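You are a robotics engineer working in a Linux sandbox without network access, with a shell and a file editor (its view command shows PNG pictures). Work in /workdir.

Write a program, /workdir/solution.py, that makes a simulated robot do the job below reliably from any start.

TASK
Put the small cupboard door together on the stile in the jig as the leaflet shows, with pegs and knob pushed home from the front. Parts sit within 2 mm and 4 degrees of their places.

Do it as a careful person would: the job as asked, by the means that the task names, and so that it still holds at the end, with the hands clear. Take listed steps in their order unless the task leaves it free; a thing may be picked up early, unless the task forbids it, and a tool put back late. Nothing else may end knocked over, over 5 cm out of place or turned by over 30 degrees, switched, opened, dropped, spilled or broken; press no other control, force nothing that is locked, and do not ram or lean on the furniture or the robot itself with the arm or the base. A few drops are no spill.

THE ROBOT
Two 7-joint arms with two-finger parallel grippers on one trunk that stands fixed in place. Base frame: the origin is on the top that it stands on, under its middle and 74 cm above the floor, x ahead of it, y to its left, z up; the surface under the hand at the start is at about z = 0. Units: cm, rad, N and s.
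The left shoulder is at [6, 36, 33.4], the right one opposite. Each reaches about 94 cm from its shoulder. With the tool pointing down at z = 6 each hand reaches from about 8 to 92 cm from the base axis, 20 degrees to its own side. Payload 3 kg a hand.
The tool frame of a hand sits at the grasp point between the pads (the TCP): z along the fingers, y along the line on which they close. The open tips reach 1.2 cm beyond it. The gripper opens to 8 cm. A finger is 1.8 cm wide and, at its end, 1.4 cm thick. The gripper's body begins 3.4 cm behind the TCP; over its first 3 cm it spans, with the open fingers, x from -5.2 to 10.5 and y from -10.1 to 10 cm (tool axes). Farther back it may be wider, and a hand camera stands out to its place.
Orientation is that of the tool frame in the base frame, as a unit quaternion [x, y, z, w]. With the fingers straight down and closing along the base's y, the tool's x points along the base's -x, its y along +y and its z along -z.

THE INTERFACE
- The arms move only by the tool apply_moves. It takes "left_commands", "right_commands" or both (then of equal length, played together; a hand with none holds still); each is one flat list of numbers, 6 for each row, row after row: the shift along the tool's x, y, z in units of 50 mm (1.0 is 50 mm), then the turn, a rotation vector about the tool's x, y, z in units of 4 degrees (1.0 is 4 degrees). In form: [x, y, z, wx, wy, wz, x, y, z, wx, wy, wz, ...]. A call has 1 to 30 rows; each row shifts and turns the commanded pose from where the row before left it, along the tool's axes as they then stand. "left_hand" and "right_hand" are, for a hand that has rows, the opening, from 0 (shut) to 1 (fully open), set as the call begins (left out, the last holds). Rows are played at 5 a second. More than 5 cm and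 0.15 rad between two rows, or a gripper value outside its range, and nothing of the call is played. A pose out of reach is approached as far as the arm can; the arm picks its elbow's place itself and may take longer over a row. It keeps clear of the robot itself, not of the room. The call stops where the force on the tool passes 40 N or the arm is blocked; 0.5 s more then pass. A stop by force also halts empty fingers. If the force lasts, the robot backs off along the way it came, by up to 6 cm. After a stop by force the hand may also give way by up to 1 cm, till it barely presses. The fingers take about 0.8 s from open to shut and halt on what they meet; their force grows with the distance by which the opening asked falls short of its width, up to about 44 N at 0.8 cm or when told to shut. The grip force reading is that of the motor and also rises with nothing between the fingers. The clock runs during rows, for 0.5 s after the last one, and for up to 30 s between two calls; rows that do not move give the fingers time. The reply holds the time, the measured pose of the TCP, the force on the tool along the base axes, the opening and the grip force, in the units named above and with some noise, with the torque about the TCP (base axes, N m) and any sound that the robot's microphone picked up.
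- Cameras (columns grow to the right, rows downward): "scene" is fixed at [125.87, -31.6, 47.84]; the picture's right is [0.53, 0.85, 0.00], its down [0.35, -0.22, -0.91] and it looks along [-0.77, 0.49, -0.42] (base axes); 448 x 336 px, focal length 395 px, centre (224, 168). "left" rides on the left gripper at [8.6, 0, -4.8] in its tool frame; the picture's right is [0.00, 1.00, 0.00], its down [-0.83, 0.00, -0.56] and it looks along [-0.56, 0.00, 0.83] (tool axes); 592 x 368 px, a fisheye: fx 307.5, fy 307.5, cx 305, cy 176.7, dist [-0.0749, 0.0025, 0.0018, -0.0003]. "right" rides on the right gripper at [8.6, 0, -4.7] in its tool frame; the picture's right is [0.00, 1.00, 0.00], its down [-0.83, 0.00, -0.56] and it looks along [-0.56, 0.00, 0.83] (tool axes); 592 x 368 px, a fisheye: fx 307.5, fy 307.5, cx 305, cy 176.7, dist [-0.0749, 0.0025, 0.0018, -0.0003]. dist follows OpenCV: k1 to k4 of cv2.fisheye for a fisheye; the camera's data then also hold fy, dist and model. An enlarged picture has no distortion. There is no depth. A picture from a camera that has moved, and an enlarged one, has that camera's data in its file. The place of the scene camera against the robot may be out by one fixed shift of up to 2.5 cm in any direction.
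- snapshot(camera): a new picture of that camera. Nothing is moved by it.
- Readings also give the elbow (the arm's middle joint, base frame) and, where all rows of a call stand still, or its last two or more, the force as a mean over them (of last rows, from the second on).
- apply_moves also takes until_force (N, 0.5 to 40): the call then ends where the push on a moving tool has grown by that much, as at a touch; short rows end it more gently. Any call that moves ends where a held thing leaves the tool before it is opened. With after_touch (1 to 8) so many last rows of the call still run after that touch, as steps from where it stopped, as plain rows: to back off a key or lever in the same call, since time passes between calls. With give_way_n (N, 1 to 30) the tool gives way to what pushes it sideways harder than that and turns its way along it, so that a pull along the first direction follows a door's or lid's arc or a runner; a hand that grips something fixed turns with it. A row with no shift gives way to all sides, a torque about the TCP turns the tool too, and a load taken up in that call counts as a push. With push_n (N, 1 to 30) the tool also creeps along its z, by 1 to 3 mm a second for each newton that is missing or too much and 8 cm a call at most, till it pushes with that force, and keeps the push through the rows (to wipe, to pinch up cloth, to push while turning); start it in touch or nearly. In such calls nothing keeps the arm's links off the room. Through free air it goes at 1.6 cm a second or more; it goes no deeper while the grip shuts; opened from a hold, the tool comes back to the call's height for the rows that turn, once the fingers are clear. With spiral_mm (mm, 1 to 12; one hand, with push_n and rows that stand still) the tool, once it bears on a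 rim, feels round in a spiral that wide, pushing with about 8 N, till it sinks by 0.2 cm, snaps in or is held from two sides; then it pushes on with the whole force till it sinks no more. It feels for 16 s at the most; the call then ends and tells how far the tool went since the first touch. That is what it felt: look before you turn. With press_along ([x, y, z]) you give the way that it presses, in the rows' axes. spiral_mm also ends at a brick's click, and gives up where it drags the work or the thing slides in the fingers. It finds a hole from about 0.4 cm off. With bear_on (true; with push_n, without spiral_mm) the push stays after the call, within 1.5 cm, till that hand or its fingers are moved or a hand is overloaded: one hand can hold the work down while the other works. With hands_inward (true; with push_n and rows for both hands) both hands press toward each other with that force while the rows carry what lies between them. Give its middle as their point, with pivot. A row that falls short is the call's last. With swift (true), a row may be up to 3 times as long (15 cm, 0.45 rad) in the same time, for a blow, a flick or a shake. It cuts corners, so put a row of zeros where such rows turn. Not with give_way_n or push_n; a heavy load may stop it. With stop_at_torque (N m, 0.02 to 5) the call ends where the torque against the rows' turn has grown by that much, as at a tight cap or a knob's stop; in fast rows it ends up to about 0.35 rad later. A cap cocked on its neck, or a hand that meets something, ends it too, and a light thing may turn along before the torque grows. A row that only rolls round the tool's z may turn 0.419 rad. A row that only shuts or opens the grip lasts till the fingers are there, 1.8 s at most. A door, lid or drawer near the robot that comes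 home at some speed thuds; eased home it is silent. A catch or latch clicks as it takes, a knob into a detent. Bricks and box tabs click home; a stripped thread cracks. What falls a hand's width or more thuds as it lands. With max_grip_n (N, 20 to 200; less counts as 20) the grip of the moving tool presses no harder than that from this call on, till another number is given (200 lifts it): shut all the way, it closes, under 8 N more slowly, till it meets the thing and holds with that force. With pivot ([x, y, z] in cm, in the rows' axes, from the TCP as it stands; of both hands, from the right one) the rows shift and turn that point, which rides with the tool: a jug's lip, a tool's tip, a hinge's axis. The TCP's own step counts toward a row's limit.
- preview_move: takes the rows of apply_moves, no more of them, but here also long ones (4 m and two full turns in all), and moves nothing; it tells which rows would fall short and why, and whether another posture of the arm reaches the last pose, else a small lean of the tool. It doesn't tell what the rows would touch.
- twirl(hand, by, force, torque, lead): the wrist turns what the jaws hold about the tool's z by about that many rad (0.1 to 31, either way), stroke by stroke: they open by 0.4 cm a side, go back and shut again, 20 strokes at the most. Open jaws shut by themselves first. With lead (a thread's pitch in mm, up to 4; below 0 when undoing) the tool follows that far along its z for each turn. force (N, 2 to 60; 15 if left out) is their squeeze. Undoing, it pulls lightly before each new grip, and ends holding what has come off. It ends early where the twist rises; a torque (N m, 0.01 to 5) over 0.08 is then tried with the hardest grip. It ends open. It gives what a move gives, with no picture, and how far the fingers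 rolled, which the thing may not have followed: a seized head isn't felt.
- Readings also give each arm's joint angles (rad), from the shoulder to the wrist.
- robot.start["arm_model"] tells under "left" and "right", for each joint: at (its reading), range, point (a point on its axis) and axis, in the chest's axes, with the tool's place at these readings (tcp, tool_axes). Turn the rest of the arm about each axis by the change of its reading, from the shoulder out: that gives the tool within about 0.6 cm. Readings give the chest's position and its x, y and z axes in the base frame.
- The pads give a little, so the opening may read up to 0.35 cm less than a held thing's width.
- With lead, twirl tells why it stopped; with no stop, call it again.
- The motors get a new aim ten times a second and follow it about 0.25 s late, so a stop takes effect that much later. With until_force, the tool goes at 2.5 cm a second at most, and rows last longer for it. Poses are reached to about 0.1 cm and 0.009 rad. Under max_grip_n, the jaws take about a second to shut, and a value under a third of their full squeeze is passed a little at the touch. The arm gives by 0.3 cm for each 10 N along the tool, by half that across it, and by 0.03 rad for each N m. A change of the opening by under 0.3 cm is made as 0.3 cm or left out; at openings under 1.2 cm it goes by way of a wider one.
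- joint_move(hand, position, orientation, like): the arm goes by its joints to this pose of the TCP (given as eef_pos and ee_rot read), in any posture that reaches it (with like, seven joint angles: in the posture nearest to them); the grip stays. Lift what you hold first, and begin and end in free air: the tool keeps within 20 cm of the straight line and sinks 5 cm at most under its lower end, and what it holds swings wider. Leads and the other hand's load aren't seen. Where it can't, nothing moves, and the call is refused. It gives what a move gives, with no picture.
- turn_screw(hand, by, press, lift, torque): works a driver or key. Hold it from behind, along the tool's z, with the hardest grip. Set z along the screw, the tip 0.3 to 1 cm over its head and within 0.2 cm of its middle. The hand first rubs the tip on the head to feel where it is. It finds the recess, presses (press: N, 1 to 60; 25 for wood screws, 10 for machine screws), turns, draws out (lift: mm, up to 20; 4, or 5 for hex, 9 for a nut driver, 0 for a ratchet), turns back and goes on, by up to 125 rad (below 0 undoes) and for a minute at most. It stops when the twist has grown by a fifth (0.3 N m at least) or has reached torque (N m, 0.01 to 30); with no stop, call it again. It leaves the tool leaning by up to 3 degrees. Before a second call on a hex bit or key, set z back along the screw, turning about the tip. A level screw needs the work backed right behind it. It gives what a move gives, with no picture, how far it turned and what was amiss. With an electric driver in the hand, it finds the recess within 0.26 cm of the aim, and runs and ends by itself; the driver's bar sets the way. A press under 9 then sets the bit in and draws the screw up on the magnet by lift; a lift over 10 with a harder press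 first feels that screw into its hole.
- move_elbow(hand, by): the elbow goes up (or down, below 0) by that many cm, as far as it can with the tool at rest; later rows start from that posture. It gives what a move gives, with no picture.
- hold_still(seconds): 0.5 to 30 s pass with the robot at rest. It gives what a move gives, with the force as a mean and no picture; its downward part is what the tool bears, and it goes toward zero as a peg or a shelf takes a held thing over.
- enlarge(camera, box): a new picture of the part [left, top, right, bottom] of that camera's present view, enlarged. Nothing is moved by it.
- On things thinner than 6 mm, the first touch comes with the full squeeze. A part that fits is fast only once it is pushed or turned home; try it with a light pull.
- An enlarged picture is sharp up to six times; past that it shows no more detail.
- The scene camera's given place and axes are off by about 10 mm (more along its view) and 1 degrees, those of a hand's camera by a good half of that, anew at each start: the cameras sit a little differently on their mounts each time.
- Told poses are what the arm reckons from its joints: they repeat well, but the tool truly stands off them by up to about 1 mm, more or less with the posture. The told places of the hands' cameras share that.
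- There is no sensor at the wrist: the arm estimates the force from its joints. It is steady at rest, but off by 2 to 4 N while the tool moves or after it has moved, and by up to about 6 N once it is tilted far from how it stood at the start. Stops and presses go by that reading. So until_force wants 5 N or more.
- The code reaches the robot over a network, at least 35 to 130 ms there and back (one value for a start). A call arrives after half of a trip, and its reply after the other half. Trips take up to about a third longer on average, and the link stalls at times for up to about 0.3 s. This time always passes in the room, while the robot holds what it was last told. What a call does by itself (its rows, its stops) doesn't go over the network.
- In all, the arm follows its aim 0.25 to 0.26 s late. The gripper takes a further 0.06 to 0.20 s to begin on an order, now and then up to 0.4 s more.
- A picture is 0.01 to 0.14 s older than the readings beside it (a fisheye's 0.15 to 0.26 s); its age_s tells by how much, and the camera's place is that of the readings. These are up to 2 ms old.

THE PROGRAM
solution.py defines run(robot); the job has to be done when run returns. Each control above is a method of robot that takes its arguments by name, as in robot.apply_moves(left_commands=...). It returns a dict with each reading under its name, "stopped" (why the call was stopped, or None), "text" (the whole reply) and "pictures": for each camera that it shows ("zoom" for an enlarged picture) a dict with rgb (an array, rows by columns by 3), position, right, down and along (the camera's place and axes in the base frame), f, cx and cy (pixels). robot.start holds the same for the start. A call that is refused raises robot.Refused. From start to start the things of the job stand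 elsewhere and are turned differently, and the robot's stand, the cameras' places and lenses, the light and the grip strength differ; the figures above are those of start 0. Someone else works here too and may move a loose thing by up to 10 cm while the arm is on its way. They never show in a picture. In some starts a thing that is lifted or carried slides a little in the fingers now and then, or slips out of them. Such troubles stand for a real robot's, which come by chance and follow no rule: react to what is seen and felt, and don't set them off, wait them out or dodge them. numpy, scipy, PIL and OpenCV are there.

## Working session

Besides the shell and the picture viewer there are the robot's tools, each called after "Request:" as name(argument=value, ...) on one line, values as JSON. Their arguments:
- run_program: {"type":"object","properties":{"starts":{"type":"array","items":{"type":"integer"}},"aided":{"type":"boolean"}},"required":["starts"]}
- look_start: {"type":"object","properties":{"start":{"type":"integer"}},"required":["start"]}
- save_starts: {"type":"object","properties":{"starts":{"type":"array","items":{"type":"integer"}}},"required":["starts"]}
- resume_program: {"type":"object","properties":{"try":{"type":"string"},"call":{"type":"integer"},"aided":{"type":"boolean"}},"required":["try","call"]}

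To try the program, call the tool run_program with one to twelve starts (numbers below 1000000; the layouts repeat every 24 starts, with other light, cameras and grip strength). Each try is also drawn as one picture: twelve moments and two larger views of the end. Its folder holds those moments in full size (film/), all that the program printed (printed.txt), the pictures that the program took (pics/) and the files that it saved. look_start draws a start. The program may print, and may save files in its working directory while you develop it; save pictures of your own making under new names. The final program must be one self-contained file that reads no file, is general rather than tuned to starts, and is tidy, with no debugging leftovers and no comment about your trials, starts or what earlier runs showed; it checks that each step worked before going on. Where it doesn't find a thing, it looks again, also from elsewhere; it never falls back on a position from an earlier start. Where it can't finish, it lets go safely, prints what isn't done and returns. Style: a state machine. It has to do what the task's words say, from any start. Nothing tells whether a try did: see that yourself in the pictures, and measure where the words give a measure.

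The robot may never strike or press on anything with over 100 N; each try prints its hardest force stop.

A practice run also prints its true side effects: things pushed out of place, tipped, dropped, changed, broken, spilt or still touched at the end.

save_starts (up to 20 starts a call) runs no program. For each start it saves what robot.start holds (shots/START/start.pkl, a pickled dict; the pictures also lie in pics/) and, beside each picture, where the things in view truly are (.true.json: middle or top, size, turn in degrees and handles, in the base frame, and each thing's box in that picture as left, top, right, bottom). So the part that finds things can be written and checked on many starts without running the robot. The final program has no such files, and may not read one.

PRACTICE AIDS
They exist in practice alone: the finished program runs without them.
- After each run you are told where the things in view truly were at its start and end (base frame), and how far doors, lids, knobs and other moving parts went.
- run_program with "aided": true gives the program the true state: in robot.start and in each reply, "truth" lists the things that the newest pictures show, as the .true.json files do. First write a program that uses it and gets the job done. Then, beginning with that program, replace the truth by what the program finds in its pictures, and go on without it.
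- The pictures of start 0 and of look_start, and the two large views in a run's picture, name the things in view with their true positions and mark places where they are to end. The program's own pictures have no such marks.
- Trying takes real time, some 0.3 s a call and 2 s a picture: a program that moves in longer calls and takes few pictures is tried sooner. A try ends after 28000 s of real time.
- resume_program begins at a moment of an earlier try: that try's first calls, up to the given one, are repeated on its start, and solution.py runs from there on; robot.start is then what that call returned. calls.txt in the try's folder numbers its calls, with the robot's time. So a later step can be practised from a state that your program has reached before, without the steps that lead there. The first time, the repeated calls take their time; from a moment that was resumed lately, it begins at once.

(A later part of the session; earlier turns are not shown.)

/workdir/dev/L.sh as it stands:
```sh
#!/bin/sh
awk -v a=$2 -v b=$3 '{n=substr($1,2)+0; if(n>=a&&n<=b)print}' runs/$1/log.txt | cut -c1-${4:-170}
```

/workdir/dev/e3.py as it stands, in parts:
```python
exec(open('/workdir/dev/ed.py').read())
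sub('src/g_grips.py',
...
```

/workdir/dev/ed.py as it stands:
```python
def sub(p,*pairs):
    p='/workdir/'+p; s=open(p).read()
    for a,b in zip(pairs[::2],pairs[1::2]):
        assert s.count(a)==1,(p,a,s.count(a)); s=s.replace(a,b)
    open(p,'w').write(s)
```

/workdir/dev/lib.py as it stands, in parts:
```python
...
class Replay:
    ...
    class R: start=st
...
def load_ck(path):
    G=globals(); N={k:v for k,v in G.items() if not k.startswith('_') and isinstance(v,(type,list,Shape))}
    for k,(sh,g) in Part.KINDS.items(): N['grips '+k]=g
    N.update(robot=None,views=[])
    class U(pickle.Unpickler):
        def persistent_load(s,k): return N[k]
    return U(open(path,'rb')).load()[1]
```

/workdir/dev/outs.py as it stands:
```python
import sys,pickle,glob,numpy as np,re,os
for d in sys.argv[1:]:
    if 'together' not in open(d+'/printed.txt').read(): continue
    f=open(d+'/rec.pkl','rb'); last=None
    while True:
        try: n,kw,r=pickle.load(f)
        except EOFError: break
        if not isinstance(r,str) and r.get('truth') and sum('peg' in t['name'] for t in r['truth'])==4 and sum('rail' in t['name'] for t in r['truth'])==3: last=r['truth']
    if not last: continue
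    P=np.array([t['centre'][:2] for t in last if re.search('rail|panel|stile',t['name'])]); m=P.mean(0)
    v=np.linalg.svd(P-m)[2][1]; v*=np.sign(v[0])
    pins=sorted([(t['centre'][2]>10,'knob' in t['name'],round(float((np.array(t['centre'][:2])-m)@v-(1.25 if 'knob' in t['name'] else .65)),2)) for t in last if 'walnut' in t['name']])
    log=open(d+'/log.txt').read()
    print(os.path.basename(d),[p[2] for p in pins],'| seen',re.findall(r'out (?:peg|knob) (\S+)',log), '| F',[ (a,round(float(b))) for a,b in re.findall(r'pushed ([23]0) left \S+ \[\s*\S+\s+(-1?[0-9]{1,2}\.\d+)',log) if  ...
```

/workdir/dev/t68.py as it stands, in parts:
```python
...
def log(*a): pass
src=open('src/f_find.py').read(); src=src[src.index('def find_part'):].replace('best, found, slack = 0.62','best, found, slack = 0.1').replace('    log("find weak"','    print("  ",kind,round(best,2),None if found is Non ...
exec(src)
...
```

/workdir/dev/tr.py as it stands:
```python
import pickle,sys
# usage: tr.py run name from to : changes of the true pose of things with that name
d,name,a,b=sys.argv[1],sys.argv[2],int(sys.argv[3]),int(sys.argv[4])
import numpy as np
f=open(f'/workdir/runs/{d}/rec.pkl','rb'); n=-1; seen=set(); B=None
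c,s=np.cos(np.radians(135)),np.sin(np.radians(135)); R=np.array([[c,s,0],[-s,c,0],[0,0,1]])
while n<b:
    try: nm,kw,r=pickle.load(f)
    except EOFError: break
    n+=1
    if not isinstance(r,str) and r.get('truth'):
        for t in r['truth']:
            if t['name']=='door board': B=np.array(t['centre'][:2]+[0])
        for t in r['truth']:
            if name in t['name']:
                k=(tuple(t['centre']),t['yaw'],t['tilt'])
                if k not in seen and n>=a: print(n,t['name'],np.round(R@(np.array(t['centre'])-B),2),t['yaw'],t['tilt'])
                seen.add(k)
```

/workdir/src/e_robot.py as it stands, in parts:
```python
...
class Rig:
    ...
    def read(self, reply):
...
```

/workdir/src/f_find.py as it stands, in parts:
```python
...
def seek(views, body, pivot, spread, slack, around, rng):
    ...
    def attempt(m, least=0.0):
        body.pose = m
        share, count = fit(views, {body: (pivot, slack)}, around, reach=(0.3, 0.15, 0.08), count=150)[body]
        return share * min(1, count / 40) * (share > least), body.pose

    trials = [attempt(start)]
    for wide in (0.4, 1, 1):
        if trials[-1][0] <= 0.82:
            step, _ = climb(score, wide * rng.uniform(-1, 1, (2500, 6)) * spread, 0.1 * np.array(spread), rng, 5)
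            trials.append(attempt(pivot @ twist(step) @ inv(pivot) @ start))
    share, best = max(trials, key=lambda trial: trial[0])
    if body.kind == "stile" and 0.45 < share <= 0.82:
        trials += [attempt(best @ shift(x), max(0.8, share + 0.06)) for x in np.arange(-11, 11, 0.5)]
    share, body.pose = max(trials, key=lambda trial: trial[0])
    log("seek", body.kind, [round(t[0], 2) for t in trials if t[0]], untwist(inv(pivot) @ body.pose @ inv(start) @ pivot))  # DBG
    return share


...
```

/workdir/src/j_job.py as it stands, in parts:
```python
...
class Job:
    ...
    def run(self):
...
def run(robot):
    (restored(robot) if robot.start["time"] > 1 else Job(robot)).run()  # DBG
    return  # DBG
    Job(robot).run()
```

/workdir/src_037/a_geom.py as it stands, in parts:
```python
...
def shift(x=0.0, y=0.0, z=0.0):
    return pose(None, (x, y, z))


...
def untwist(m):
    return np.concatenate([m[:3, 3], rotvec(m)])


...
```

```bash
cd /workdir; export OMP_NUM_THREADS=1; ls runs/039_start1014/ck | tr '\n' ' '; cat > dev/t71.py <<'EOF'
exec(open('/workdir/dev/lib.py').read())
def checkpoint(j): pass
def log(*a): print(R.n,*a) if isinstance(a[0],str) and ('seek' in a[0] or 'measure' in a[0] or '!!' in a[0]) else None
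d,n,upto=sys.argv[1],int(sys.argv[2]),int(sys.argv[3])
job=load_ck(f'{d}/ck/{n:04d}.pkl'); R=Replay(d,upto)
for k in range(n): next(R.it); R.n+=1
job.rig.robot=R
t=time.time()
try: job.run()
except End as e: print(e,R.n)
print(time.time()-t)
for p in job.bench.bodies:
    if p.kind=='stile': print(untwist(p.place))
EOF
python3 dev/tr.py 039_start1014 "knob stile" 0 320; for n in $(ls runs/039_start1014/ck | awk -F. '$1>280 && $1<340 {print $1+0}'); do echo "from $n"; python3 dev/t71.py runs/039_start1014 $n $((n+12)); done; grep -h "seek stile" runs/03[89]_*/log.txt | awk '{m=0; for(i=5;i<=NF && $i !~ /\[/;i++) if($i>m)m=$i; printf "%.2f\n", int(m*20)/20}' | sort | uniq -c
```

```text
0030.pkl 0055.pkl 0078.pkl 0118.pkl 0160.pkl 0174.pkl 0211.pkl 0254.pkl 0297.pkl 0303.pkl 0309.pkl 0338.pkl 0357.pkl 0377.pkl 0397.pkl 0409.pkl 0446.pkl 0496.pkl 0547.pkl 0599.pkl 0651.pkl 0704.pkl 0705.pkl 0 knob stile [  0.   -11.03   3.  ] 135.0 180
164 knob stile [ -8.06 -11.88   3.  ] 135.0 180
165 knob stile [ -9.12 -11.95   3.  ] 135.0 180
169 knob stile [ -9.33 -12.02   3.  ] 136.0 180
171 knob stile [ -9.4  -12.23   3.  ] 137.0 180
318 knob stile [ -9.4  -12.37   3.1 ] 137.0 176
319 knob stile [ -9.33 -12.3    9.  ] 137.0 176
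320 knob stile [-3.46 -6.43 24.3 ] 136.0 179
from 297
303 seek stile [0.08, 0.59, 0.64, 0.58, 0.8, 0.89, 0.86, 0.87, 0.83, 0.81, 0.81] [ 8.152 -6.359  0.434 -0.001 -0.004  0.029]
306 !!! trouble in TAKE the left arm was stopped on its way: None
call 308: recorded enlarge, asked joint_move 308
4.339500188827515
[-10.255 -12.248   3.455  -3.131  -0.045   0.006]
from 303
309 seek stile [0.65, 0.69, 0.7, 0.73, 0.83, 0.82, 0.99, 0.96] [ 5.35  -5.267 -0.246 -0.083  0.102  0.002]
312 !!! trouble in TAKE the left arm was stopped on its way: None
call 314: recorded enlarge, asked joint_move 314
4.078244209289551
[ -9.378 -12.287   3.026  -3.134  -0.046  -0.001]
from 309
315 seek stile [0.8, 0.8, 0.8, 0.8, 0.89, 0.88] [ 4.02  -3.983  0.136 -0.052  0.053  0.001]
call 316: recorded apply_moves, asked enlarge 316
3.7070441246032715
[ -9.868 -12.256   3.269  -3.139  -0.045   0.002]
from 338
345 seek stile [0.74, 0.75, 0.74, 0.78, 0.92, 0.9, 0.92] [-4.223  0.01   0.056 -0.005  0.     0.001]
345 measure stile 0.89 door 0.86 hand [-4.582  0.01   0.203  0.006  0.021 -0.003] 0
call 347: recorded enlarge, asked apply_moves 347
10.763318061828613
[-4.574  0.008  0.603  0.006  0.021 -0.003]
      1 0.05
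      1 0.15
      1 0.25
      3 0.30
      3 0.35
      4 0.40
      4 0.45
      7 0.50
      6 0.55
      8 0.60
      3 0.65
      5 0.70
      4 0.75
      4 0.80
     12 0.85
     31 0.90
     24 0.95
```

```bash
cd /workdir; python3 - <<'EOF'
exec(open('dev/ed.py').read())
sub('src/f_find.py','''0.45 < share <= 0.82:
        trials += [attempt(best @ shift(x), max(0.8, share + 0.06))''','''0.45 < share < 0.92:
        trials += [attempt(best @ shift(x), max(0.8, share + 0.05))''')
EOF
dev/build.sh
```

```text
2899 solution.py
```

Request:
run_program(starts=[1020,1021,1022,1023,1024,1025,1026,1027,1028,1029,1030,1031], aided=true)

```text
start 1020: the program ran to its end; ended at 1032 s after 628 calls; force stops 0; side effects: none; picture: runs/042_start1020/film.png
truly, at the start (base frame, cm): knob stile middle [54.8, 15.2, 3.0], turned 135.0 degrees; end rail middle [70.2, 3.5, 2.4], turned 95.0 degrees; middle rail middle [72.8, -2.3, 5.0], turned 151.0 degrees; end rail middle [55.9, -20.7, 2.4], turned 79.0 degrees; cherry door panel middle [26.5, 22.3, 6.5], turned 135.0 degrees; cherry door panel middle [21.2, 17.0, 6.5], turned 135.0 degrees; walnut peg middle [41.8, 28.4, 3.2], turned 135.0 degrees; walnut peg middle [38.7, 31.6, 3.2], turned 135.0 degrees; walnut peg middle [35.5, 34.7, 3.2], turned 135.0 degrees; walnut peg middle [32.3, 37.9, 3.2], turned 135.0 degrees; walnut door knob middle [32.7, 28.5, 3.2], turned 135.0 degrees; hinge stile middle [43.5, 3.9, 6.0], turned 135.0 degrees; door board middle [47.0, 7.4, 3.6], turned 135.0 degrees; cupboard door leaflet middle [24.7, -24.8, 13.3], turned 126.0 degrees
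truly, at the end (base frame, cm): knob stile middle [43.5, 3.9, 18.2], turned 135.0 degrees; end rail middle [36.5, 10.9, 12.1], turned -45.0 degrees; middle rail middle [43.5, 3.9, 12.1], turned -45.0 degrees; end rail middle [50.6, -3.2, 12.1], turned 135.0 degrees; cherry door panel middle [47.1, 0.3, 12.1], turned -45.0 degrees; cherry door panel middle [40.0, 7.4, 12.1], turned 135.0 degrees; walnut peg middle [37.0, 11.4, 6.3], turned 136.0 degrees; walnut peg middle [51.1, -2.7, 6.3], turned 136.0 degrees; walnut peg middle [51.1, -2.8, 17.9], turned 135.0 degrees; walnut peg middle [36.9, 11.4, 17.9], turned 138.0 degrees; walnut door knob middle [44.5, 4.7, 17.8], turned 136.0 degrees
The door is together.
real 1834 cpu 221

start 1021: the program ran to its end; ended at 883 s after 580 calls; force stops 0; side effects: none; picture: runs/042_start1021/film.png
truly, at the start (base frame, cm): knob stile middle [54.8, 15.2, 3.0], turned 135.0 degrees; end rail middle [38.7, -8.0, 2.4], turned 15.0 degrees; middle rail middle [68.7, -19.1, 2.4], turned 74.0 degrees; end rail middle [70.9, 7.0, 8.3], turned -91.0 degrees; cherry door panel middle [26.5, 22.3, 6.5], turned 135.0 degrees; cherry door panel middle [21.2, 17.0, 6.5], turned 135.0 degrees; walnut peg middle [41.8, 28.4, 3.2], turned 135.0 degrees; walnut peg middle [38.6, 31.6, 3.2], turned 135.0 degrees; walnut peg middle [35.5, 34.8, 3.2], turned 135.0 degrees; walnut peg middle [32.3, 37.9, 3.2], turned 135.0 degrees; walnut door knob middle [32.7, 28.5, 3.2], turned 135.0 degrees; hinge stile middle [43.5, 3.9, 6.0], turned 135.0 degrees; door board middle [47.0, 7.4, 3.6], turned 135.0 degrees; cupboard door leaflet middle [27.4, -24.9, 13.3], turned 123.0 degrees
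truly, at the end (base frame, cm): knob stile middle [43.5, 3.9, 18.2], turned 135.0 degrees; end rail middle [36.4, 11.0, 12.1], turned -45.0 degrees; middle rail middle [43.5, 3.9, 12.1], turned 135.0 degrees; end rail middle [50.6, -3.2, 12.1], turned 135.0 degrees; cherry door panel middle [47.0, 0.4, 12.1], turned 135.0 degrees; cherry door panel middle [40.0, 7.4, 12.1], turned 135.0 degrees; walnut peg middle [51.1, -2.7, 17.9], turned 136.0 degrees; walnut peg middle [51.0, -2.6, 6.3], turned 136.0 degrees; walnut peg middle [36.9, 11.5, 6.3], turned 136.0 degrees; walnut peg middle [36.9, 11.5, 17.9], turned 136.0 degrees; walnut door knob middle [44.4, 4.8, 17.8], turned 136.0 degrees
The door is together.
real 1665 cpu 216

start 1022: the program ran to its end; ended at 973 s after 595 calls; force stops 0; side effects: none; picture: runs/042_start1022/film.png
truly, at the start (base frame, cm): knob stile middle [54.8, 15.2, 3.0], turned 135.0 degrees; end rail middle [66.3, 12.1, 2.4], turned 31.0 degrees; middle rail middle [52.7, -18.5, 2.4], turned -121.0 degrees; end rail middle [33.8, -2.3, 2.4], turned -121.0 degrees; cherry door panel middle [26.5, 22.3, 6.5], turned 135.0 degrees; cherry door panel middle [21.2, 17.0, 6.5], turned 135.0 degrees; walnut peg middle [41.8, 28.4, 3.2], turned 135.0 degrees; walnut peg middle [38.7, 31.6, 3.2], turned 135.0 degrees; walnut peg middle [35.5, 34.7, 3.2], turned 135.0 degrees; walnut peg middle [32.3, 37.9, 3.2], turned 135.0 degrees; walnut door knob middle [32.7, 28.5, 3.2], turned 135.0 degrees; hinge stile middle [43.5, 3.9, 6.0], turned 135.0 degrees; door board middle [47.0, 7.4, 3.6], turned 135.0 degrees
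truly, at the end (base frame, cm): knob stile middle [43.5, 3.9, 18.2], turned 135.0 degrees; end rail middle [36.4, 10.9, 12.1], turned -45.0 degrees; middle rail middle [43.5, 3.9, 12.1], turned -45.0 degrees; end rail middle [50.5, -3.2, 12.1], turned 135.0 degrees; cherry door panel middle [47.0, 0.3, 12.1], turned 135.0 degrees; cherry door panel middle [39.9, 7.4, 12.1], turned 135.0 degrees; walnut peg middle [51.0, -2.7, 6.3], turned 136.0 degrees; walnut peg middle [51.0, -2.7, 17.9], turned 136.0 degrees; walnut peg middle [36.9, 11.4, 6.3], turned 136.0 degrees; walnut peg middle [36.9, 11.4, 17.9], turned 138.0 degrees; walnut door knob middle [44.4, 4.8, 17.8], turned 136.0 degrees
The door is together.
real 1853 cpu 238

start 1023: the program ran to its end; ended at 905 s after 582 calls; force stops 0; side effects: none; picture: runs/042_start1023/film.png
truly, at the start (base frame, cm): knob stile middle [54.8, 15.2, 3.0], turned 135.0 degrees; end rail middle [60.0, -6.4, 2.4], turned -174.0 degrees; middle rail middle [80.9, -6.8, 2.4], turned 47.0 degrees; end rail middle [49.5, -16.3, 2.4], turned -171.0 degrees; cherry door panel middle [26.5, 22.3, 6.5], turned 135.0 degrees; cherry door panel middle [21.2, 17.0, 6.5], turned 135.0 degrees; walnut peg middle [41.8, 28.4, 3.2], turned 135.0 degrees; walnut peg middle [38.7, 31.6, 3.2], turned 135.0 degrees; walnut peg middle [35.5, 34.7, 3.2], turned 135.0 degrees; walnut peg middle [32.3, 37.9, 3.2], turned 135.0 degrees; walnut door knob middle [32.7, 28.5, 3.2], turned 135.0 degrees; hinge stile middle [43.5, 3.9, 6.0], turned 135.0 degrees; door board middle [47.0, 7.4, 3.6], turned 135.0 degrees
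truly, at the end (base frame, cm): knob stile middle [43.4, 3.8, 18.2], turned 135.0 degrees; end rail middle [36.4, 10.9, 12.1], turned -45.0 degrees; middle rail middle [43.5, 3.8, 12.1], turned 135.0 degrees; end rail middle [50.5, -3.2, 12.1], turned 135.0 degrees; cherry door panel middle [47.0, 0.3, 12.1], turned 135.0 degrees; cherry door panel middle [39.9, 7.4, 12.1], turned 135.0 degrees; walnut peg middle [51.0, -2.7, 17.9], turned 138.0 degrees; walnut peg middle [51.1, -2.7, 6.3], turned 136.0 degrees; walnut peg middle [36.9, 11.4, 6.3], turned 136.0 degrees; walnut peg middle [36.9, 11.4, 17.9], turned 136.0 degrees; walnut door knob middle [44.3, 4.8, 17.8], turned 136.0 degrees
The door is together.
real 1722 cpu 223

start 1024: the program ran to its end; ended at 892 s after 565 calls; force stops 0; side effects: none; picture: runs/042_start1024/film.png
truly, at the start (base frame, cm): knob stile middle [54.8, 15.2, 3.0], turned 135.0 degrees; end rail middle [49.0, -14.5, 2.4], turned 74.0 degrees; middle rail middle [78.1, -10.6, 8.3], turned 158.0 degrees; end rail middle [62.7, -18.5, 2.4], turned 131.0 degrees; cherry door panel middle [26.5, 22.3, 6.5], turned 135.0 degrees; cherry door panel middle [21.2, 17.0, 6.5], turned 135.0 degrees; walnut peg middle [41.8, 28.4, 3.2], turned 135.0 degrees; walnut peg middle [38.7, 31.6, 3.2], turned 135.0 degrees; walnut peg middle [35.5, 34.7, 3.2], turned 135.0 degrees; walnut peg middle [32.3, 37.9, 3.2], turned 135.0 degrees; walnut door knob middle [32.7, 28.5, 3.2], turned 135.0 degrees; hinge stile middle [43.5, 3.9, 6.0], turned 135.0 degrees; door board middle [47.0, 7.4, 3.6], turned 135.0 degrees; cupboard door leaflet middle [25.5, -25.2, 13.3], turned 135.0 degrees
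truly, at the end (base frame, cm): knob stile middle [43.6, 3.8, 18.2], turned 135.0 degrees; end rail middle [36.5, 10.9, 12.1], turned -45.0 degrees; middle rail middle [43.5, 3.8, 12.1], turned 135.0 degrees; end rail middle [50.6, -3.2, 12.1], turned 135.0 degrees; cherry door panel middle [47.1, 0.3, 12.1], turned 135.0 degrees; cherry door panel middle [40.0, 7.4, 12.1], turned 135.0 degrees; walnut peg middle [37.0, 11.4, 6.3], turned 134.0 degrees; walnut peg middle [51.1, -2.7, 6.3], turned 134.0 degrees; walnut peg middle [51.1, -2.7, 17.9], turned 134.0 degrees; walnut peg middle [37.0, 11.4, 17.9], turned 135.0 degrees; walnut door knob middle [44.5, 4.8, 17.8], turned 134.0 degrees
The door is together.
real 1688 cpu 219

start 1025: the program ran to its end; ended at 958 s after 605 calls; force stops 0; side effects: none; picture: runs/042_start1025/film.png
truly, at the start (base frame, cm): knob stile middle [54.8, 8.1, 3.0], turned 135.0 degrees; end rail middle [41.3, -26.4, 5.0], turned 83.0 degrees; middle rail middle [63.3, 7.5, 2.4], turned 47.0 degrees; end rail middle [37.6, -17.9, 1.0], turned -130.0 degrees; cherry door panel middle [26.5, 15.2, 6.5], turned 135.0 degrees; cherry door panel middle [21.2, 9.9, 6.5], turned 135.0 degrees; walnut peg middle [41.8, 21.3, 3.2], turned 135.0 degrees; walnut peg middle [38.6, 24.5, 3.2], turned 135.0 degrees; walnut peg middle [35.5, 27.7, 3.2], turned 135.0 degrees; walnut peg middle [32.3, 30.9, 3.2], turned 135.0 degrees; walnut door knob middle [32.7, 21.4, 3.2], turned 135.0 degrees; hinge stile middle [43.5, -3.2, 6.0], turned 135.0 degrees; door board middle [47.0, 0.3, 3.6], turned 135.0 degrees
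truly, at the end (base frame, cm): knob stile middle [43.5, -3.2, 18.2], turned 135.0 degrees; end rail middle [50.6, -10.2, 12.1], turned 135.0 degrees; middle rail middle [43.5, -3.2, 12.1], turned -45.0 degrees; end rail middle [36.4, 3.9, 12.1], turned -45.0 degrees; cherry door panel middle [47.0, -6.7, 12.1], turned 135.0 degrees; cherry door panel middle [40.0, 0.4, 12.1], turned 135.0 degrees; walnut peg middle [51.0, -9.7, 6.3], turned 136.0 degrees; walnut peg middle [36.9, 4.4, 6.3], turned 136.0 degrees; walnut peg middle [51.1, -9.7, 17.9], turned 134.0 degrees; walnut peg middle [36.9, 4.4, 17.9], turned 138.0 degrees; walnut door knob middle [44.4, -2.3, 17.8], turned 136.0 degrees
The door is together.
real 1779 cpu 234

start 1026: the program ran to its end; ended at 898 s after 573 calls; force stops 0; side effects: none; picture: runs/042_start1026/film.png
truly, at the start (base frame, cm): knob stile middle [58.3, 11.7, 3.0], turned 135.0 degrees; end rail middle [63.5, 1.0, 2.4], turned 42.0 degrees; middle rail middle [68.7, -24.1, 2.4], turned 123.0 degrees; end rail middle [64.5, 13.1, 2.4], turned -125.0 degrees; cherry door panel middle [30.1, 18.7, 6.5], turned 135.0 degrees; cherry door panel middle [24.8, 13.4, 6.5], turned 135.0 degrees; walnut peg middle [45.4, 24.8, 3.2], turned 135.0 degrees; walnut peg middle [42.2, 28.0, 3.2], turned 135.0 degrees; walnut peg middle [39.0, 31.2, 3.2], turned 135.0 degrees; walnut peg middle [35.8, 34.4, 3.2], turned 135.0 degrees; walnut door knob middle [36.2, 24.9, 3.2], turned 135.0 degrees; hinge stile middle [47.0, 0.3, 6.0], turned 135.0 degrees; door board middle [50.6, 3.9, 3.6], turned 135.0 degrees
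truly, at the end (base frame, cm): knob stile middle [47.1, 0.3, 18.2], turned 135.0 degrees; end rail middle [40.0, 7.4, 12.1], turned -45.0 degrees; middle rail middle [47.1, 0.3, 12.1], turned 135.0 degrees; end rail middle [54.1, -6.8, 12.1], turned 135.0 degrees; cherry door panel middle [43.5, 3.8, 12.1], turned 135.0 degrees; cherry door panel middle [50.6, -3.2, 12.1], turned 135.0 degrees; walnut peg middle [54.6, -6.3, 6.3], turned 136.0 degrees; walnut peg middle [54.6, -6.3, 17.9], turned 136.0 degrees; walnut peg middle [40.5, 7.8, 6.3], turned 136.0 degrees; walnut peg middle [40.5, 7.8, 17.9], turned 136.0 degrees; walnut door knob middle [48.0, 1.2, 17.8], turned 136.0 degrees
The door is together.
real 1656 cpu 218

start 1027: the program ran to its end; ended at 1049 s after 667 calls; force stops 0; side effects: none; picture: runs/042_start1027/film.png
truly, at the start (base frame, cm): knob stile middle [54.8, 8.1, 3.0], turned 135.0 degrees; end rail middle [63.8, -12.0, 2.4], turned -52.0 degrees; middle rail middle [76.9, -14.6, 2.4], turned -16.0 degrees; end rail middle [62.1, -26.8, 2.4], turned 149.0 degrees; cherry door panel middle [26.5, 15.2, 6.5], turned 135.0 degrees; cherry door panel middle [21.2, 9.9, 6.5], turned 135.0 degrees; walnut peg middle [41.8, 21.3, 3.2], turned 135.0 degrees; walnut peg middle [38.6, 24.5, 3.2], turned 135.0 degrees; walnut peg middle [35.5, 27.7, 3.2], turned 135.0 degrees; walnut peg middle [32.3, 30.9, 3.2], turned 135.0 degrees; walnut door knob middle [32.7, 21.4, 3.2], turned 135.0 degrees; hinge stile middle [43.5, -3.2, 6.0], turned 135.0 degrees; door board middle [47.0, 0.3, 3.6], turned 135.0 degrees
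truly, at the end (base frame, cm): knob stile middle [43.5, -3.1, 18.2], turned 135.0 degrees; end rail middle [36.4, 3.9, 12.1], turned -45.0 degrees; middle rail middle [43.5, -3.1, 12.1], turned -45.0 degrees; end rail middle [50.5, -10.2, 12.1], turned 135.0 degrees; cherry door panel middle [47.0, -6.6, 12.1], turned 135.0 degrees; cherry door panel middle [39.9, 0.4, 12.1], turned 135.0 degrees; walnut peg middle [51.0, -9.7, 6.3], turned 136.0 degrees; walnut peg middle [51.0, -9.7, 17.9], turned 136.0 degrees; walnut peg middle [36.9, 4.4, 6.3], turned 136.0 degrees; walnut peg middle [36.8, 4.4, 17.9], turned 137.0 degrees; walnut door knob middle [44.3, -2.2, 17.8], turned 136.0 degrees
The door is together.
real 1896 cpu 231

start 1028: the program ran to its end; ended at 1035 s after 631 calls; force stops 0; side effects: none; picture: runs/042_start1028/film.png
truly, at the start (base frame, cm): knob stile middle [61.8, 29.3, 3.0], turned 135.0 degrees; end rail middle [66.7, -9.0, 2.4], turned -78.0 degrees; middle rail middle [68.1, 28.8, 2.4], turned 60.0 degrees; end rail middle [50.7, 10.0, 2.4], turned 59.0 degrees; cherry door panel middle [33.6, 36.4, 6.5], turned 135.0 degrees; cherry door panel middle [28.3, 31.1, 6.5], turned 135.0 degrees; walnut peg middle [48.9, 42.5, 3.2], turned 135.0 degrees; walnut peg middle [45.7, 45.7, 3.2], turned 135.0 degrees; walnut peg middle [42.5, 48.9, 3.2], turned 135.0 degrees; walnut peg middle [39.4, 52.1, 3.2], turned 135.0 degrees; walnut door knob middle [39.8, 42.6, 3.2], turned 135.0 degrees; hinge stile middle [50.6, 18.0, 6.0], turned 135.0 degrees; door board middle [54.1, 21.6, 3.6], turned 135.0 degrees; cupboard door leaflet middle [26.5, 7.9, 13.3], turned 137.0 degrees
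truly, at the end (base frame, cm): knob stile middle [50.6, 18.0, 18.2], turned 135.0 degrees; end rail middle [57.7, 10.9, 12.1], turned 135.0 degrees; middle rail middle [50.6, 18.0, 12.1], turned 135.0 degrees; end rail middle [43.5, 25.1, 12.1], turned -45.0 degrees; cherry door panel middle [54.2, 14.5, 12.1], turned 135.0 degrees; cherry door panel middle [47.1, 21.6, 12.1], turned 135.0 degrees; walnut peg middle [58.2, 11.4, 17.9], turned 136.0 degrees; walnut peg middle [44.0, 25.5, 17.9], turned 137.0 degrees; walnut peg middle [58.2, 11.4, 6.3], turned 136.0 degrees; walnut peg middle [44.0, 25.6, 6.3], turned 136.0 degrees; walnut door knob middle [51.5, 18.9, 17.9], turned 137.0 degrees; folded orange t-shirt middle [44.4, -51.8, 3.1], turned -44.0 degrees
The door is together.
real 1961 cpu 246

start 1029: the program ran to its end; ended at 944 s after 598 calls; force stops 0; side effects: none; picture: runs/042_start1029/film.png
truly, at the start (base frame, cm): knob stile middle [54.8, 15.2, 3.0], turned 135.0 degrees; end rail middle [66.0, -22.5, 8.3], turned 172.0 degrees; middle rail middle [45.6, -19.0, 1.6], turned 137.0 degrees; end rail middle [73.4, -9.1, 2.4], turned -39.0 degrees; cherry door panel middle [26.5, 22.3, 6.5], turned 135.0 degrees; cherry door panel middle [21.2, 17.0, 6.5], turned 135.0 degrees; walnut peg middle [41.8, 28.4, 3.2], turned 135.0 degrees; walnut peg middle [38.7, 31.6, 3.2], turned 135.0 degrees; walnut peg middle [35.5, 34.7, 3.2], turned 135.0 degrees; walnut peg middle [32.3, 37.9, 3.2], turned 135.0 degrees; walnut door knob middle [32.7, 28.5, 3.2], turned 135.0 degrees; hinge stile middle [43.5, 3.9, 6.0], turned 135.0 degrees; door board middle [47.0, 7.4, 3.6], turned 135.0 degrees
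truly, at the end (base frame, cm): knob stile middle [43.5, 3.9, 18.2], turned 135.0 degrees; end rail middle [50.6, -3.2, 12.1], turned 135.0 degrees; middle rail middle [43.5, 3.9, 12.1], turned 135.0 degrees; end rail middle [36.5, 11.0, 12.1], turned -45.0 degrees; cherry door panel middle [47.0, 0.3, 12.1], turned 135.0 degrees; cherry door panel middle [40.0, 7.4, 12.1], turned 135.0 degrees; walnut peg middle [51.1, -2.7, 6.3], turned 136.0 degrees; walnut peg middle [51.1, -2.7, 17.9], turned 136.0 degrees; walnut peg middle [36.9, 11.4, 6.3], turned 136.0 degrees; walnut peg middle [36.9, 11.4, 17.9], turned 138.0 degrees; walnut door knob middle [44.4, 4.8, 17.8], turned 136.0 degrees
The door is together.
real 1772 cpu 259

start 1030: the program ran to its end; ended at 991 s after 613 calls; force stops 0; side effects: none; picture: runs/042_start1030/film.png
truly, at the start (base frame, cm): knob stile middle [54.8, 8.1, 3.0], turned 135.0 degrees; end rail middle [70.7, -25.2, 2.4], turned 49.0 degrees; middle rail middle [62.6, -7.1, 2.4], turned -84.0 degrees; end rail middle [59.9, 9.4, 2.4], turned -132.0 degrees; cherry door panel middle [26.5, 15.2, 6.5], turned 135.0 degrees; cherry door panel middle [21.2, 9.9, 6.5], turned 135.0 degrees; walnut peg middle [41.8, 21.3, 3.2], turned 135.0 degrees; walnut peg middle [38.6, 24.5, 3.2], turned 135.0 degrees; walnut peg middle [35.5, 27.7, 3.2], turned 135.0 degrees; walnut peg middle [32.3, 30.9, 3.2], turned 135.0 degrees; walnut door knob middle [32.7, 21.4, 3.2], turned 135.0 degrees; hinge stile middle [43.5, -3.2, 6.0], turned 135.0 degrees; door board middle [47.0, 0.4, 3.6], turned 135.0 degrees; cupboard door leaflet middle [23.1, -22.3, 13.3], turned 144.0 degrees
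truly, at the end (base frame, cm): knob stile middle [43.6, -3.2, 18.2], turned 135.0 degrees; end rail middle [36.5, 3.9, 12.1], turned -45.0 degrees; middle rail middle [43.5, -3.2, 12.1], turned -45.0 degrees; end rail middle [50.6, -10.3, 12.1], turned 135.0 degrees; cherry door panel middle [47.1, -6.8, 12.1], turned 135.0 degrees; cherry door panel middle [40.0, 0.4, 12.1], turned 135.0 degrees; walnut peg middle [51.1, -9.8, 6.3], turned 136.0 degrees; walnut peg middle [51.2, -9.7, 17.9], turned 138.0 degrees; walnut peg middle [36.9, 4.4, 6.3], turned 136.0 degrees; walnut peg middle [37.0, 4.3, 17.9], turned 136.0 degrees; walnut door knob middle [44.5, -2.3, 17.8], turned 136.0 degrees
The door is together.
real 1770 cpu 236

start 1031: the program ran to its end; ended at 874 s after 566 calls; force stops 0; side effects: none; picture: runs/042_start1031/film.png
truly, at the start (base frame, cm): knob stile middle [54.8, 15.2, 3.0], turned 135.0 degrees; end rail middle [71.4, 1.6, 2.4], turned -118.0 degrees; middle rail middle [64.9, -16.4, 2.4], turned -147.0 degrees; end rail middle [57.3, -2.6, 2.4], turned -14.0 degrees; cherry door panel middle [26.5, 22.3, 6.5], turned 135.0 degrees; cherry door panel middle [21.2, 17.0, 6.5], turned 135.0 degrees; walnut peg middle [41.8, 28.4, 3.2], turned 135.0 degrees; walnut peg middle [38.7, 31.6, 3.2], turned 135.0 degrees; walnut peg middle [35.5, 34.7, 3.2], turned 135.0 degrees; walnut peg middle [32.3, 37.9, 3.2], turned 135.0 degrees; walnut door knob middle [32.7, 28.5, 3.2], turned 135.0 degrees; hinge stile middle [43.5, 3.9, 6.0], turned 135.0 degrees; door board middle [47.0, 7.4, 3.6], turned 135.0 degrees
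truly, at the end (base frame, cm): knob stile middle [43.5, 3.9, 18.2], turned 135.0 degrees; end rail middle [36.5, 10.9, 12.1], turned -45.0 degrees; middle rail middle [43.5, 3.9, 12.1], turned 135.0 degrees; end rail middle [50.6, -3.2, 12.1], turned 135.0 degrees; cherry door panel middle [47.1, 0.3, 12.1], turned 135.0 degrees; cherry door panel middle [40.0, 7.4, 12.1], turned -45.0 degrees; walnut peg middle [51.1, -2.7, 6.3], turned 135.0 degrees; walnut peg middle [51.1, -2.7, 17.9], turned 136.0 degrees; walnut peg middle [36.9, 11.4, 6.3], turned 136.0 degrees; walnut peg middle [37.0, 11.4, 17.9], turned 138.0 degrees; walnut door knob middle [44.5, 4.8, 17.9], turned 136.0 degrees
The door is together.
real 1649 cpu 220
```

```bash
cd /workdir; cp -r src src_042; grep -H "!!!\|stopped\|sound" runs/042_*/log.txt | sed 's/runs\/042_start//; s/\/log.txt//' | cut -c1-170; python3 dev/outs.py runs/042_* | cut -c1-140; grep -h "entered" runs/042_*/log.txt | awk '$4>0.6{print $4}' | sort -n | tail -8 | tr '\n' ' '
```

```text
1020:[201 t356] !!! trouble in INSERT the door is not where it was
1020:[286 t498] !!! trouble in INSERT the panel does not go in
1021:[119 t219] !!! trouble in INSERT the rail does not go in
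1027:[80 t150] !!! trouble in INSERT the rail does not go in
1027:[98 t176]    [apply_moves stopped] stopped in row 3 (right hand): it sank and bears again, or is held from two sides; th
1027:[98 t176] spiral stopped in row 3 (right hand): it sank and bears again, or is held from two sides; the commanded pose is now the measured one
1027:[167 t275]    [apply_moves stopped] stopped in row 6 (right hand): the held thing left the tool; the commanded pose is no
1027:[167 t275] !!! trouble in TAKE the rail did not come up
1027:[300 t478] !!! trouble in TAKE the hand met something on its way to the stile
1028:[290 t507] !!! trouble in INSERT the panel does not go in
042_start1020 [0.06, 0.06, -0.01, -0.01, 0.02] | seen ['stile', '0.035', '0.018', '0.016', '0.036', '0.034'] | F []
042_start1021 [0.06, 0.06, 0.06, 0.06, 0.02] | seen ['stile', '0.044', '0.012', '0.017', '0.012', '0.04'] | F []
042_start1022 [0.03, 0.03, 0.03, 0.03, 0.07] | seen ['stile', '0.025', '0.065', '0.019', '0.004', '0.033'] | F []
042_start1023 [0.07, 0.14, 0.07, 0.07, 0.03] | seen ['stile', '0.033', '0.025', '0.012', '0.022', '0.032'] | F []
042_start1024 [0.07, 0.07, 0.07, 0.07, 0.11] | seen ['stile', '0.026', '0.024', '0.021', '0.029', '0.048'] | F []
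042_start1025 [0.02, 0.05, 0.05, 0.09, -0.0] | seen ['stile', '0.024', '0.018', '0.002', '0.007', '0.04'] | F []
042_start1026 [-0.0, 0.02, -0.0, 0.02, 0.05] | seen ['stile', '0.029', '0.018', '0.041', '0.005', '0.028'] | F []
042_start1027 [0.01, 0.04, -0.03, 0.01, -0.01] | seen ['stile', '0.029', '0.035', '0.015', '-0.002', '0.028'] | F []
042_start1028 [0.03, 0.03, -0.04, 0.03, -0.0] | seen ['stile', '0.017', '0.015', '0.018', '0.016', '0.014'] | F []
042_start1029 [-0.06, 0.1, -0.06, 0.1, 0.02] | seen ['stile', '0.036', '0.063', '0.012', '0.034', '0.036'] | F []
042_start1030 [-0.02, 0.06, -0.02, 0.21, 0.06] | seen ['stile', '0.008', '0.013', '0.016', '0.025', '0.036', '0.174', '0.018'] | F []
042_start1031 [-0.01, 0.06, 0.06, 0.06, 0.09] | seen ['stile', '0.015', '0.02', '0.014', '0.005', '0.003'] | F []
0.88 0.89 0.89 0.89 0.9 0.9 0.95 1.61 
```

```bash
cd /workdir; dev/L.sh 042_start1030 430 640 | grep -v "track\|seek" | cut -c1-200; python3 dev/tr.py 042_start1030 "walnut peg" 420 640 | grep "17\.[0-9]"; python3 dev/tr.py 042_start1030 "knob stile" 420 640
```

```text
[432 t723] helper [-18.059   0.066   7.301]
[435 t723]   align 0.91 0.87>0.87 [-0.035 -0.042 -0.013] helper 0.88>0.88 [ 0.022  0.092 -0.032]
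[435 t723] measure peg 0.83 door 0.92 hand [-0.016  0.001 -0.107  0.    -0.014  0.   ] 0
[439 t727] measure peg 0.89 door 0.93 hand [ 0.019 -0.01  -0.103 -0.002 -0.01  -0.001] 3
[441 t732] pushed 7 left 0.787 [-1.908  0.065  1.002] [ 0.018 -0.    -0.002]
[443 t736] pushed 7 left 0.738 [-0.07  0.07  0.7 ] [-0.046 -0.    -0.052]
[446 t736]   align 0.94 0.91>0.91 [-0.052 -0.085 -0.002] helper 0.95>0.95 [-0.031  0.057 -0.024]
[446 t736] measure peg 0.89 door 0.94 hand [ 0.042  0.036 -0.165 -0.003  0.019  0.003] 0
[446 t736] entered 0.78 0.04 0.026
[447 t740] pushed 7 left 0.041 [-1.343 -0.356  0.099] [ 0.096  0.    -0.026]
[449 t743] --- PRESS
[458 t754]   align 0.96 0.88>0.88 [0.038 0.022 0.094] 
[462 t765] pinched right 3.16 3.2 [0.424 0.139 1.3  ]
[469 t772]   align 0.92 0.90>0.90 [-0.01   0.039  0.075] 
[469 t772] out peg 0.016 0.95 0.88 0.41 0.3 0.23 0.19 0.2 0.19
[470 t772] ===== peg right 1.5 True x [-0.    -1.     0.001] z [ 0.001 -0.001 -1.   ] at [ 9.977  2.815 18.694]
[478 t788]   align 0.82 0.86>0.86 [ 0.039  0.112 -0.014] 
[481 t794] shut 1.17 1.3 [ 0.9 -2.9 -1.6] 33.8
[487 t806] helper [23.362 -6.215  5.099]
[490 t806]   align 0.88 0.95>0.95 [-0.013  0.013  0.054] helper 0.82>0.82 [-0.127 -0.094  0.141]
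[490 t806] measure peg 0.92 door 0.86 hand [ 0.018 -0.063 -0.284  0.018  0.034 -0.02 ] 0
[494 t811] measure peg 0.89 door 0.86 hand [ 0.001 -0.059 -0.276  0.019  0.034 -0.02 ] 3
[496 t816] pushed 7 left 0.847 [-0.003 -0.425  0.299] [-0.022  0.     0.01 ]
[498 t820] pushed 7 left 0.775 [0.426 0.563 0.303] [-0.078 -0.    -0.05 ]
[501 t820]   align 0.93 0.96>0.96 [-0.022 -0.007  0.051] helper 0.81>0.81 [-0.289 -0.117  0.122]
[501 t820] measure peg 0.74 door 0.91 hand [-0.461 -0.066 -0.041  0.011  0.019 -0.014] 0
[501 t820] entered 0.26 0.26 0.013
[502 t826] pushed 7 left 0.147 [ 0.708  0.423 -0.3  ] [ 0.015 -0.     0.   ]
[504 t828] --- PRESS
[512 t839]   align 0.87 0.89>0.89 [-0.055 -0.017  0.062] 
[516 t850] pinched right 3.16 3.2 [0.07  0.493 2.8  ]
[523 t856]   align 0.86 0.85>0.85 [-0.048 -0.007  0.052] 
[523 t856] out peg 0.025 0.89 0.9 0.35 0.26 0.31 0.33 0.33 0.19
[524 t856] ===== knob right 0.9 True x [-0.    -1.     0.001] z [ 0.001 -0.001 -1.   ] at [-0.023  2.316 18.685]
[532 t867]   align 0.84 0.80>0.80 [0.033 0.002 0.085] 
[535 t873] shut 2.03 2.2 [ 0.6 -0.7  1.7] 34.1
[542 t887] helper [23.799 -6.499  2.163]
[545 t887]   align 0.89 0.95>0.95 [-0.014 -0.007  0.067] helper 0.82>0.83 [-0.023 -0.127  0.161]
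[545 t887] measure knob 0.74 door 0.9 hand [ 0.101 -0.051 -0.109  0.003  0.013  0.004] 0
[549 t892] measure knob 0.79 door 0.87 hand [ 0.026 -0.046 -0.038  0.003  0.002  0.004] 3
[551 t897] pushed 7 left 0.81 [-0.568 -1.272  0.199] [ 0.024 -0.    -0.022]
[553 t901] pushed 7 left 0.774 [0.212 0.495 0.6  ] [-0.026 -0.    -0.062]
[556 t901]   align 0.9 0.93>0.93 [-0.02   0.015  0.061] helper 0.88>0.88 [ 0.028 -0.165  0.132]
[556 t901] measure knob 0.87 door 0.91 hand [ 0.042 -0.03  -0.099 -0.018 -0.021  0.003] 0
[556 t901] entered 0.71 0.05 0.026
[557 t906] pushed 7 left 0.141 [0.    1.131 0.   ] [ 0.011 -0.    -0.033]
[559 t909] --- PRESS
[567 t920]   align 0.9 0.91>0.91 [0.063 0.001 0.103] 
[571 t931] pinched right 4.37 4.4 [-0.073  0.212  1.1  ]
[578 t938]   align 0.86 0.78>0.79 [-0.105 -0.03   0.037] 
[578 t938] out knob 0.036 0.95 0.95 0.24 0.21 0.12 0.16 0.17 0.19
[579 t938] --- CHECK
[583 t945]   align 0.89 0.83>0.83 [-0.03  -0.005  0.026] 
[583 t945] review rail:0.83/100 rail:0.78/144 rail:0.83/143 panel:0.00/0 panel:0.00/0 stile:0.93/300 peg:0.96/23 peg:0.96/23 peg:0.62/21 peg:0.27/22 knob:0.85/74
[589 t952]   align 0.85 0.78>0.80 [-0.046 -0.064  0.055] 
[589 t952] out peg 0.174 0.53 0.95 0.39 0.39 0.37 0.36 0.28 0.27
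[589 t952] --- PRESS
[595 t959]   align 0.88 0.86>0.86 [-0.054 -0.066  0.078] 
[599 t970] pinched right 3.16 3.2 [-1.201  0.356  0.6  ]
[606 t976]   align 0.83 0.81>0.81 [-0.03  -0.041  0.043] 
[606 t976] out peg 0.018 0.9 0.9 0.3 0.27 0.37 0.39 0.29 0.17
[607 t976] --- CHECK
[611 t982]   align 0.89 0.83>0.83 [-0.037 -0.027  0.037] 
[611 t982] review rail:0.83/100 rail:0.76/144 rail:0.87/131 panel:0.00/0 panel:0.00/0 stile:0.93/300 peg:1.00/23 peg:1.00/23 peg:0.67/21 peg:0.94/32 knob:0.85/74
[611 t982] --- FINISH
436 walnut peg [-10.11   1.77  17.9 ] 135.0 90
440 walnut peg [-10.11   2.05  17.9 ] 135.0 90
441 walnut peg [-10.11   3.61  17.9 ] 135.0 90
447 walnut peg [-10.04   4.38  17.9 ] 135.0 90
448 walnut peg [-10.11   4.31  17.9 ] 138.0 93
449 walnut peg [-10.04   4.24  17.9 ] 138.0 93
463 walnut peg [-10.04   4.38  17.9 ] 138.0 93
493 walnut peg [ 9.9   1.84 17.9 ] 134.0 90
495 walnut peg [ 9.9   1.98 17.9 ] 134.0 90
496 walnut peg [ 9.9   3.54 17.9 ] 134.0 90
497 walnut peg [ 9.83  3.61 17.9 ] 134.0 90
502 walnut peg [ 9.9   4.24 17.9 ] 134.0 90
503 walnut peg [ 9.83  4.17 17.9 ] 135.0 92
515 walnut peg [ 9.9   4.38 17.9 ] 135.0 91
517 walnut peg [ 9.9   4.38 17.9 ] 136.0 92
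551 walnut peg [ 9.83  4.31 17.9 ] 136.0 92
557 walnut peg [-10.11   4.45  17.9 ] 137.0 92
557 walnut peg [ 9.83  4.45 17.9 ] 136.0 91
570 walnut peg [-10.04   4.24  17.9 ] 137.0 92
570 walnut peg [ 9.83  4.17 17.9 ] 134.0 91
571 walnut peg [ 9.83  4.17 17.9 ] 133.0 91
572 walnut peg [-10.11   4.17  17.9 ] 138.0 93
572 walnut peg [ 9.83  4.17 17.9 ] 133.0 93
598 walnut peg [ 9.9   4.38 17.9 ] 135.0 90
600 walnut peg [ 9.83  4.31 17.9 ] 136.0 93
497 knob stile [-0.14  4.95 18.2 ] 135.0 180
515 knob stile [-0.07  5.02 18.2 ] 135.0 179
552 knob stile [-0.14  5.09 18.2 ] 135.0 180
557 knob stile [-0.21  5.16 18.2 ] 135.0 179
570 knob stile [-0.14  5.09 18.2 ] 135.0 179
```

```bash
cd /workdir; cat > dev/t72.py <<'EOF'
import pickle,sys,re,glob,os
import numpy as np
c,s=np.cos(np.radians(135)),np.sin(np.radians(135)); R=np.array([[c,s,0],[-s,c,0],[0,0,1]])
for d in sys.argv[1:]:
    log=open(d+'/log.txt').read()
    pins=[(int(a),float(w)) for a,w in re.findall(r'\[(\d+) t\d+\] pinched \S+ \S+ (\S+)',log)]
    f=open(d+'/rec.pkl','rb'); n=-1; B=None; state={}; hist={}
    while True:
        try: nm,kw,r=pickle.load(f)
        except EOFError: break
        n+=1
        if not isinstance(r,str) and r.get('truth'):
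            for t in r['truth']:
                if t['name']=='door board' and B is None: B=np.array(t['centre'][:2]+[0])
            if B is None: continue
            for t in r['truth']:
                p=R@(np.array(t['centre'])-B)
                if t['name']=='knob stile': state['s']=p[1]
                if t['name']=='walnut peg' and abs(p[1]-4.3)<0.6 and abs(abs(p[0])-10)<0.4: state[('U' if p[2]>10 else 'L')+('-' if p[0]<0 else '+')]=p[1]
        hist[n]=dict(state)
    out=[]
    for k,w in pins:
        if w<4: continue
        a,b=hist[k-2],hist[k+2]
        out.append('stile %.2f>%.2f '%(a['s'],b['s'])+' '.join('%s %.2f>%.2f'%(q,(a['s'] if q[0]=='U' else 5)-.65-a[q],(b['s'] if q[0]=='U' else 5)-.65-b[q]) for q in ('U-','U+','L-','L+') if q in a))
    print(os.path.basename(d),out[:1])
EOF
python3 dev/t72.py runs/042_* runs/039_*
```

```text
042_start1020 ['stile 5.02>4.95 U- 0.06>-0.01 U+ 0.06>-0.01 L- 0.11>0.11 L+ 0.11>0.11']
042_start1021 ['stile 4.95>4.95 U- 0.06>0.06 U+ 0.06>0.06 L- 0.11>0.11 L+ 0.11>0.11']
042_start1022 ['stile 4.95>4.95 U- -0.01>-0.01 U+ -0.01>-0.01 L- 0.04>0.04 L+ 0.04>0.04']
042_start1023 ['stile 5.09>5.09 U- 0.06>0.13 U+ 0.13>0.13 L- 0.11>0.11 L+ 0.04>0.04']
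042_start1024 ['stile 5.02>4.95 U- 0.06>0.06 U+ 0.13>0.06 L- 0.11>0.11 L+ 0.11>0.11']
042_start1025 ['stile 4.95>4.95 U- 0.06>0.13 U+ 0.06>0.06 L- 0.11>0.11 L+ 0.11>0.11']
042_start1026 ['stile 5.02>5.02 U- -0.01>-0.01 U+ -0.01>-0.01 L- -0.03>-0.03 L+ -0.03>-0.03']
042_start1027 ['stile 4.95>4.88 U- 0.06>-0.01 U+ -0.01>-0.08 L- 0.11>0.11 L+ 0.11>0.11']
042_start1028 ['stile 5.02>5.02 U- 0.06>0.06 U+ 0.06>-0.01 L- 0.04>0.04 L+ 0.04>0.04']
042_start1029 ['stile 4.88>4.95 U- -0.01>0.06 U+ 0.06>-0.01 L- 0.11>0.11 L+ 0.04>0.04']
042_start1030 ['stile 5.09>4.95 U- 0.13>0.13 U+ 0.13>0.13 L- 0.04>0.04 L+ 0.04>0.04']
042_start1031 ['stile 4.95>4.95 U- 0.06>0.06 U+ 0.06>0.06 L- 0.11>0.11 L+ 0.04>0.04']
039_start1008 ['stile 5.02>5.02 U- -0.01>-0.01 U+ -0.01>0.06 L- -0.03>-0.03 L+ -0.03>-0.03']
039_start1009 ['stile 5.09>5.02 U- 0.13>0.06 U+ 0.13>-0.01 L- 0.04>0.04 L+ -0.03>-0.03']
039_start1010 ['stile 5.09>5.09 U- -0.01>0.06 U+ 0.06>0.06 L- -0.03>-0.03 L+ 0.04>0.04']
039_start1011 ['stile 4.95>4.95 U- -0.01>-0.01 U+ -0.01>-0.01 L- 0.11>0.11 L+ 0.11>0.11']
039_start1012 ['stile 5.09>5.09 U- 0.06>0.20 U+ 0.06>0.13 L- -0.03>0.04 L+ -0.03>-0.03']
039_start1013 ['stile 4.95>4.88 U- 0.06>-0.01 U+ 0.06>-0.01 L- 0.11>0.11 L+ 0.18>0.18']
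039_start1014 ['stile 4.95>4.95 U- -0.01>0.06 U+ -0.01>0.06 L- 0.04>0.04 L+ 0.11>0.11']
039_start1015 ['stile 4.95>4.95 U- 0.06>0.06 U+ 0.06>0.13 L- 0.11>0.11 L+ 0.11>0.11']
039_start1016 ['stile 4.95>4.95 U- 0.06>0.06 U+ -0.01>-0.01 L- 0.11>0.11 L+ 0.11>0.11']
039_start1017 ['stile 4.95>4.95 U- 0.06>-0.01 U+ 0.06>0.06 L- 0.11>0.11 L+ 0.11>0.11']
039_start1018 ['stile 4.95>4.88 U- 0.06>0.06 U+ 0.06>0.13 L- 0.11>0.11 L+ 0.11>0.11']
039_start1019 ['stile 5.09>5.02 U- 0.06>0.06 U+ 0.06>0.06 L- 0.04>0.04 L+ 0.04>0.04']
```

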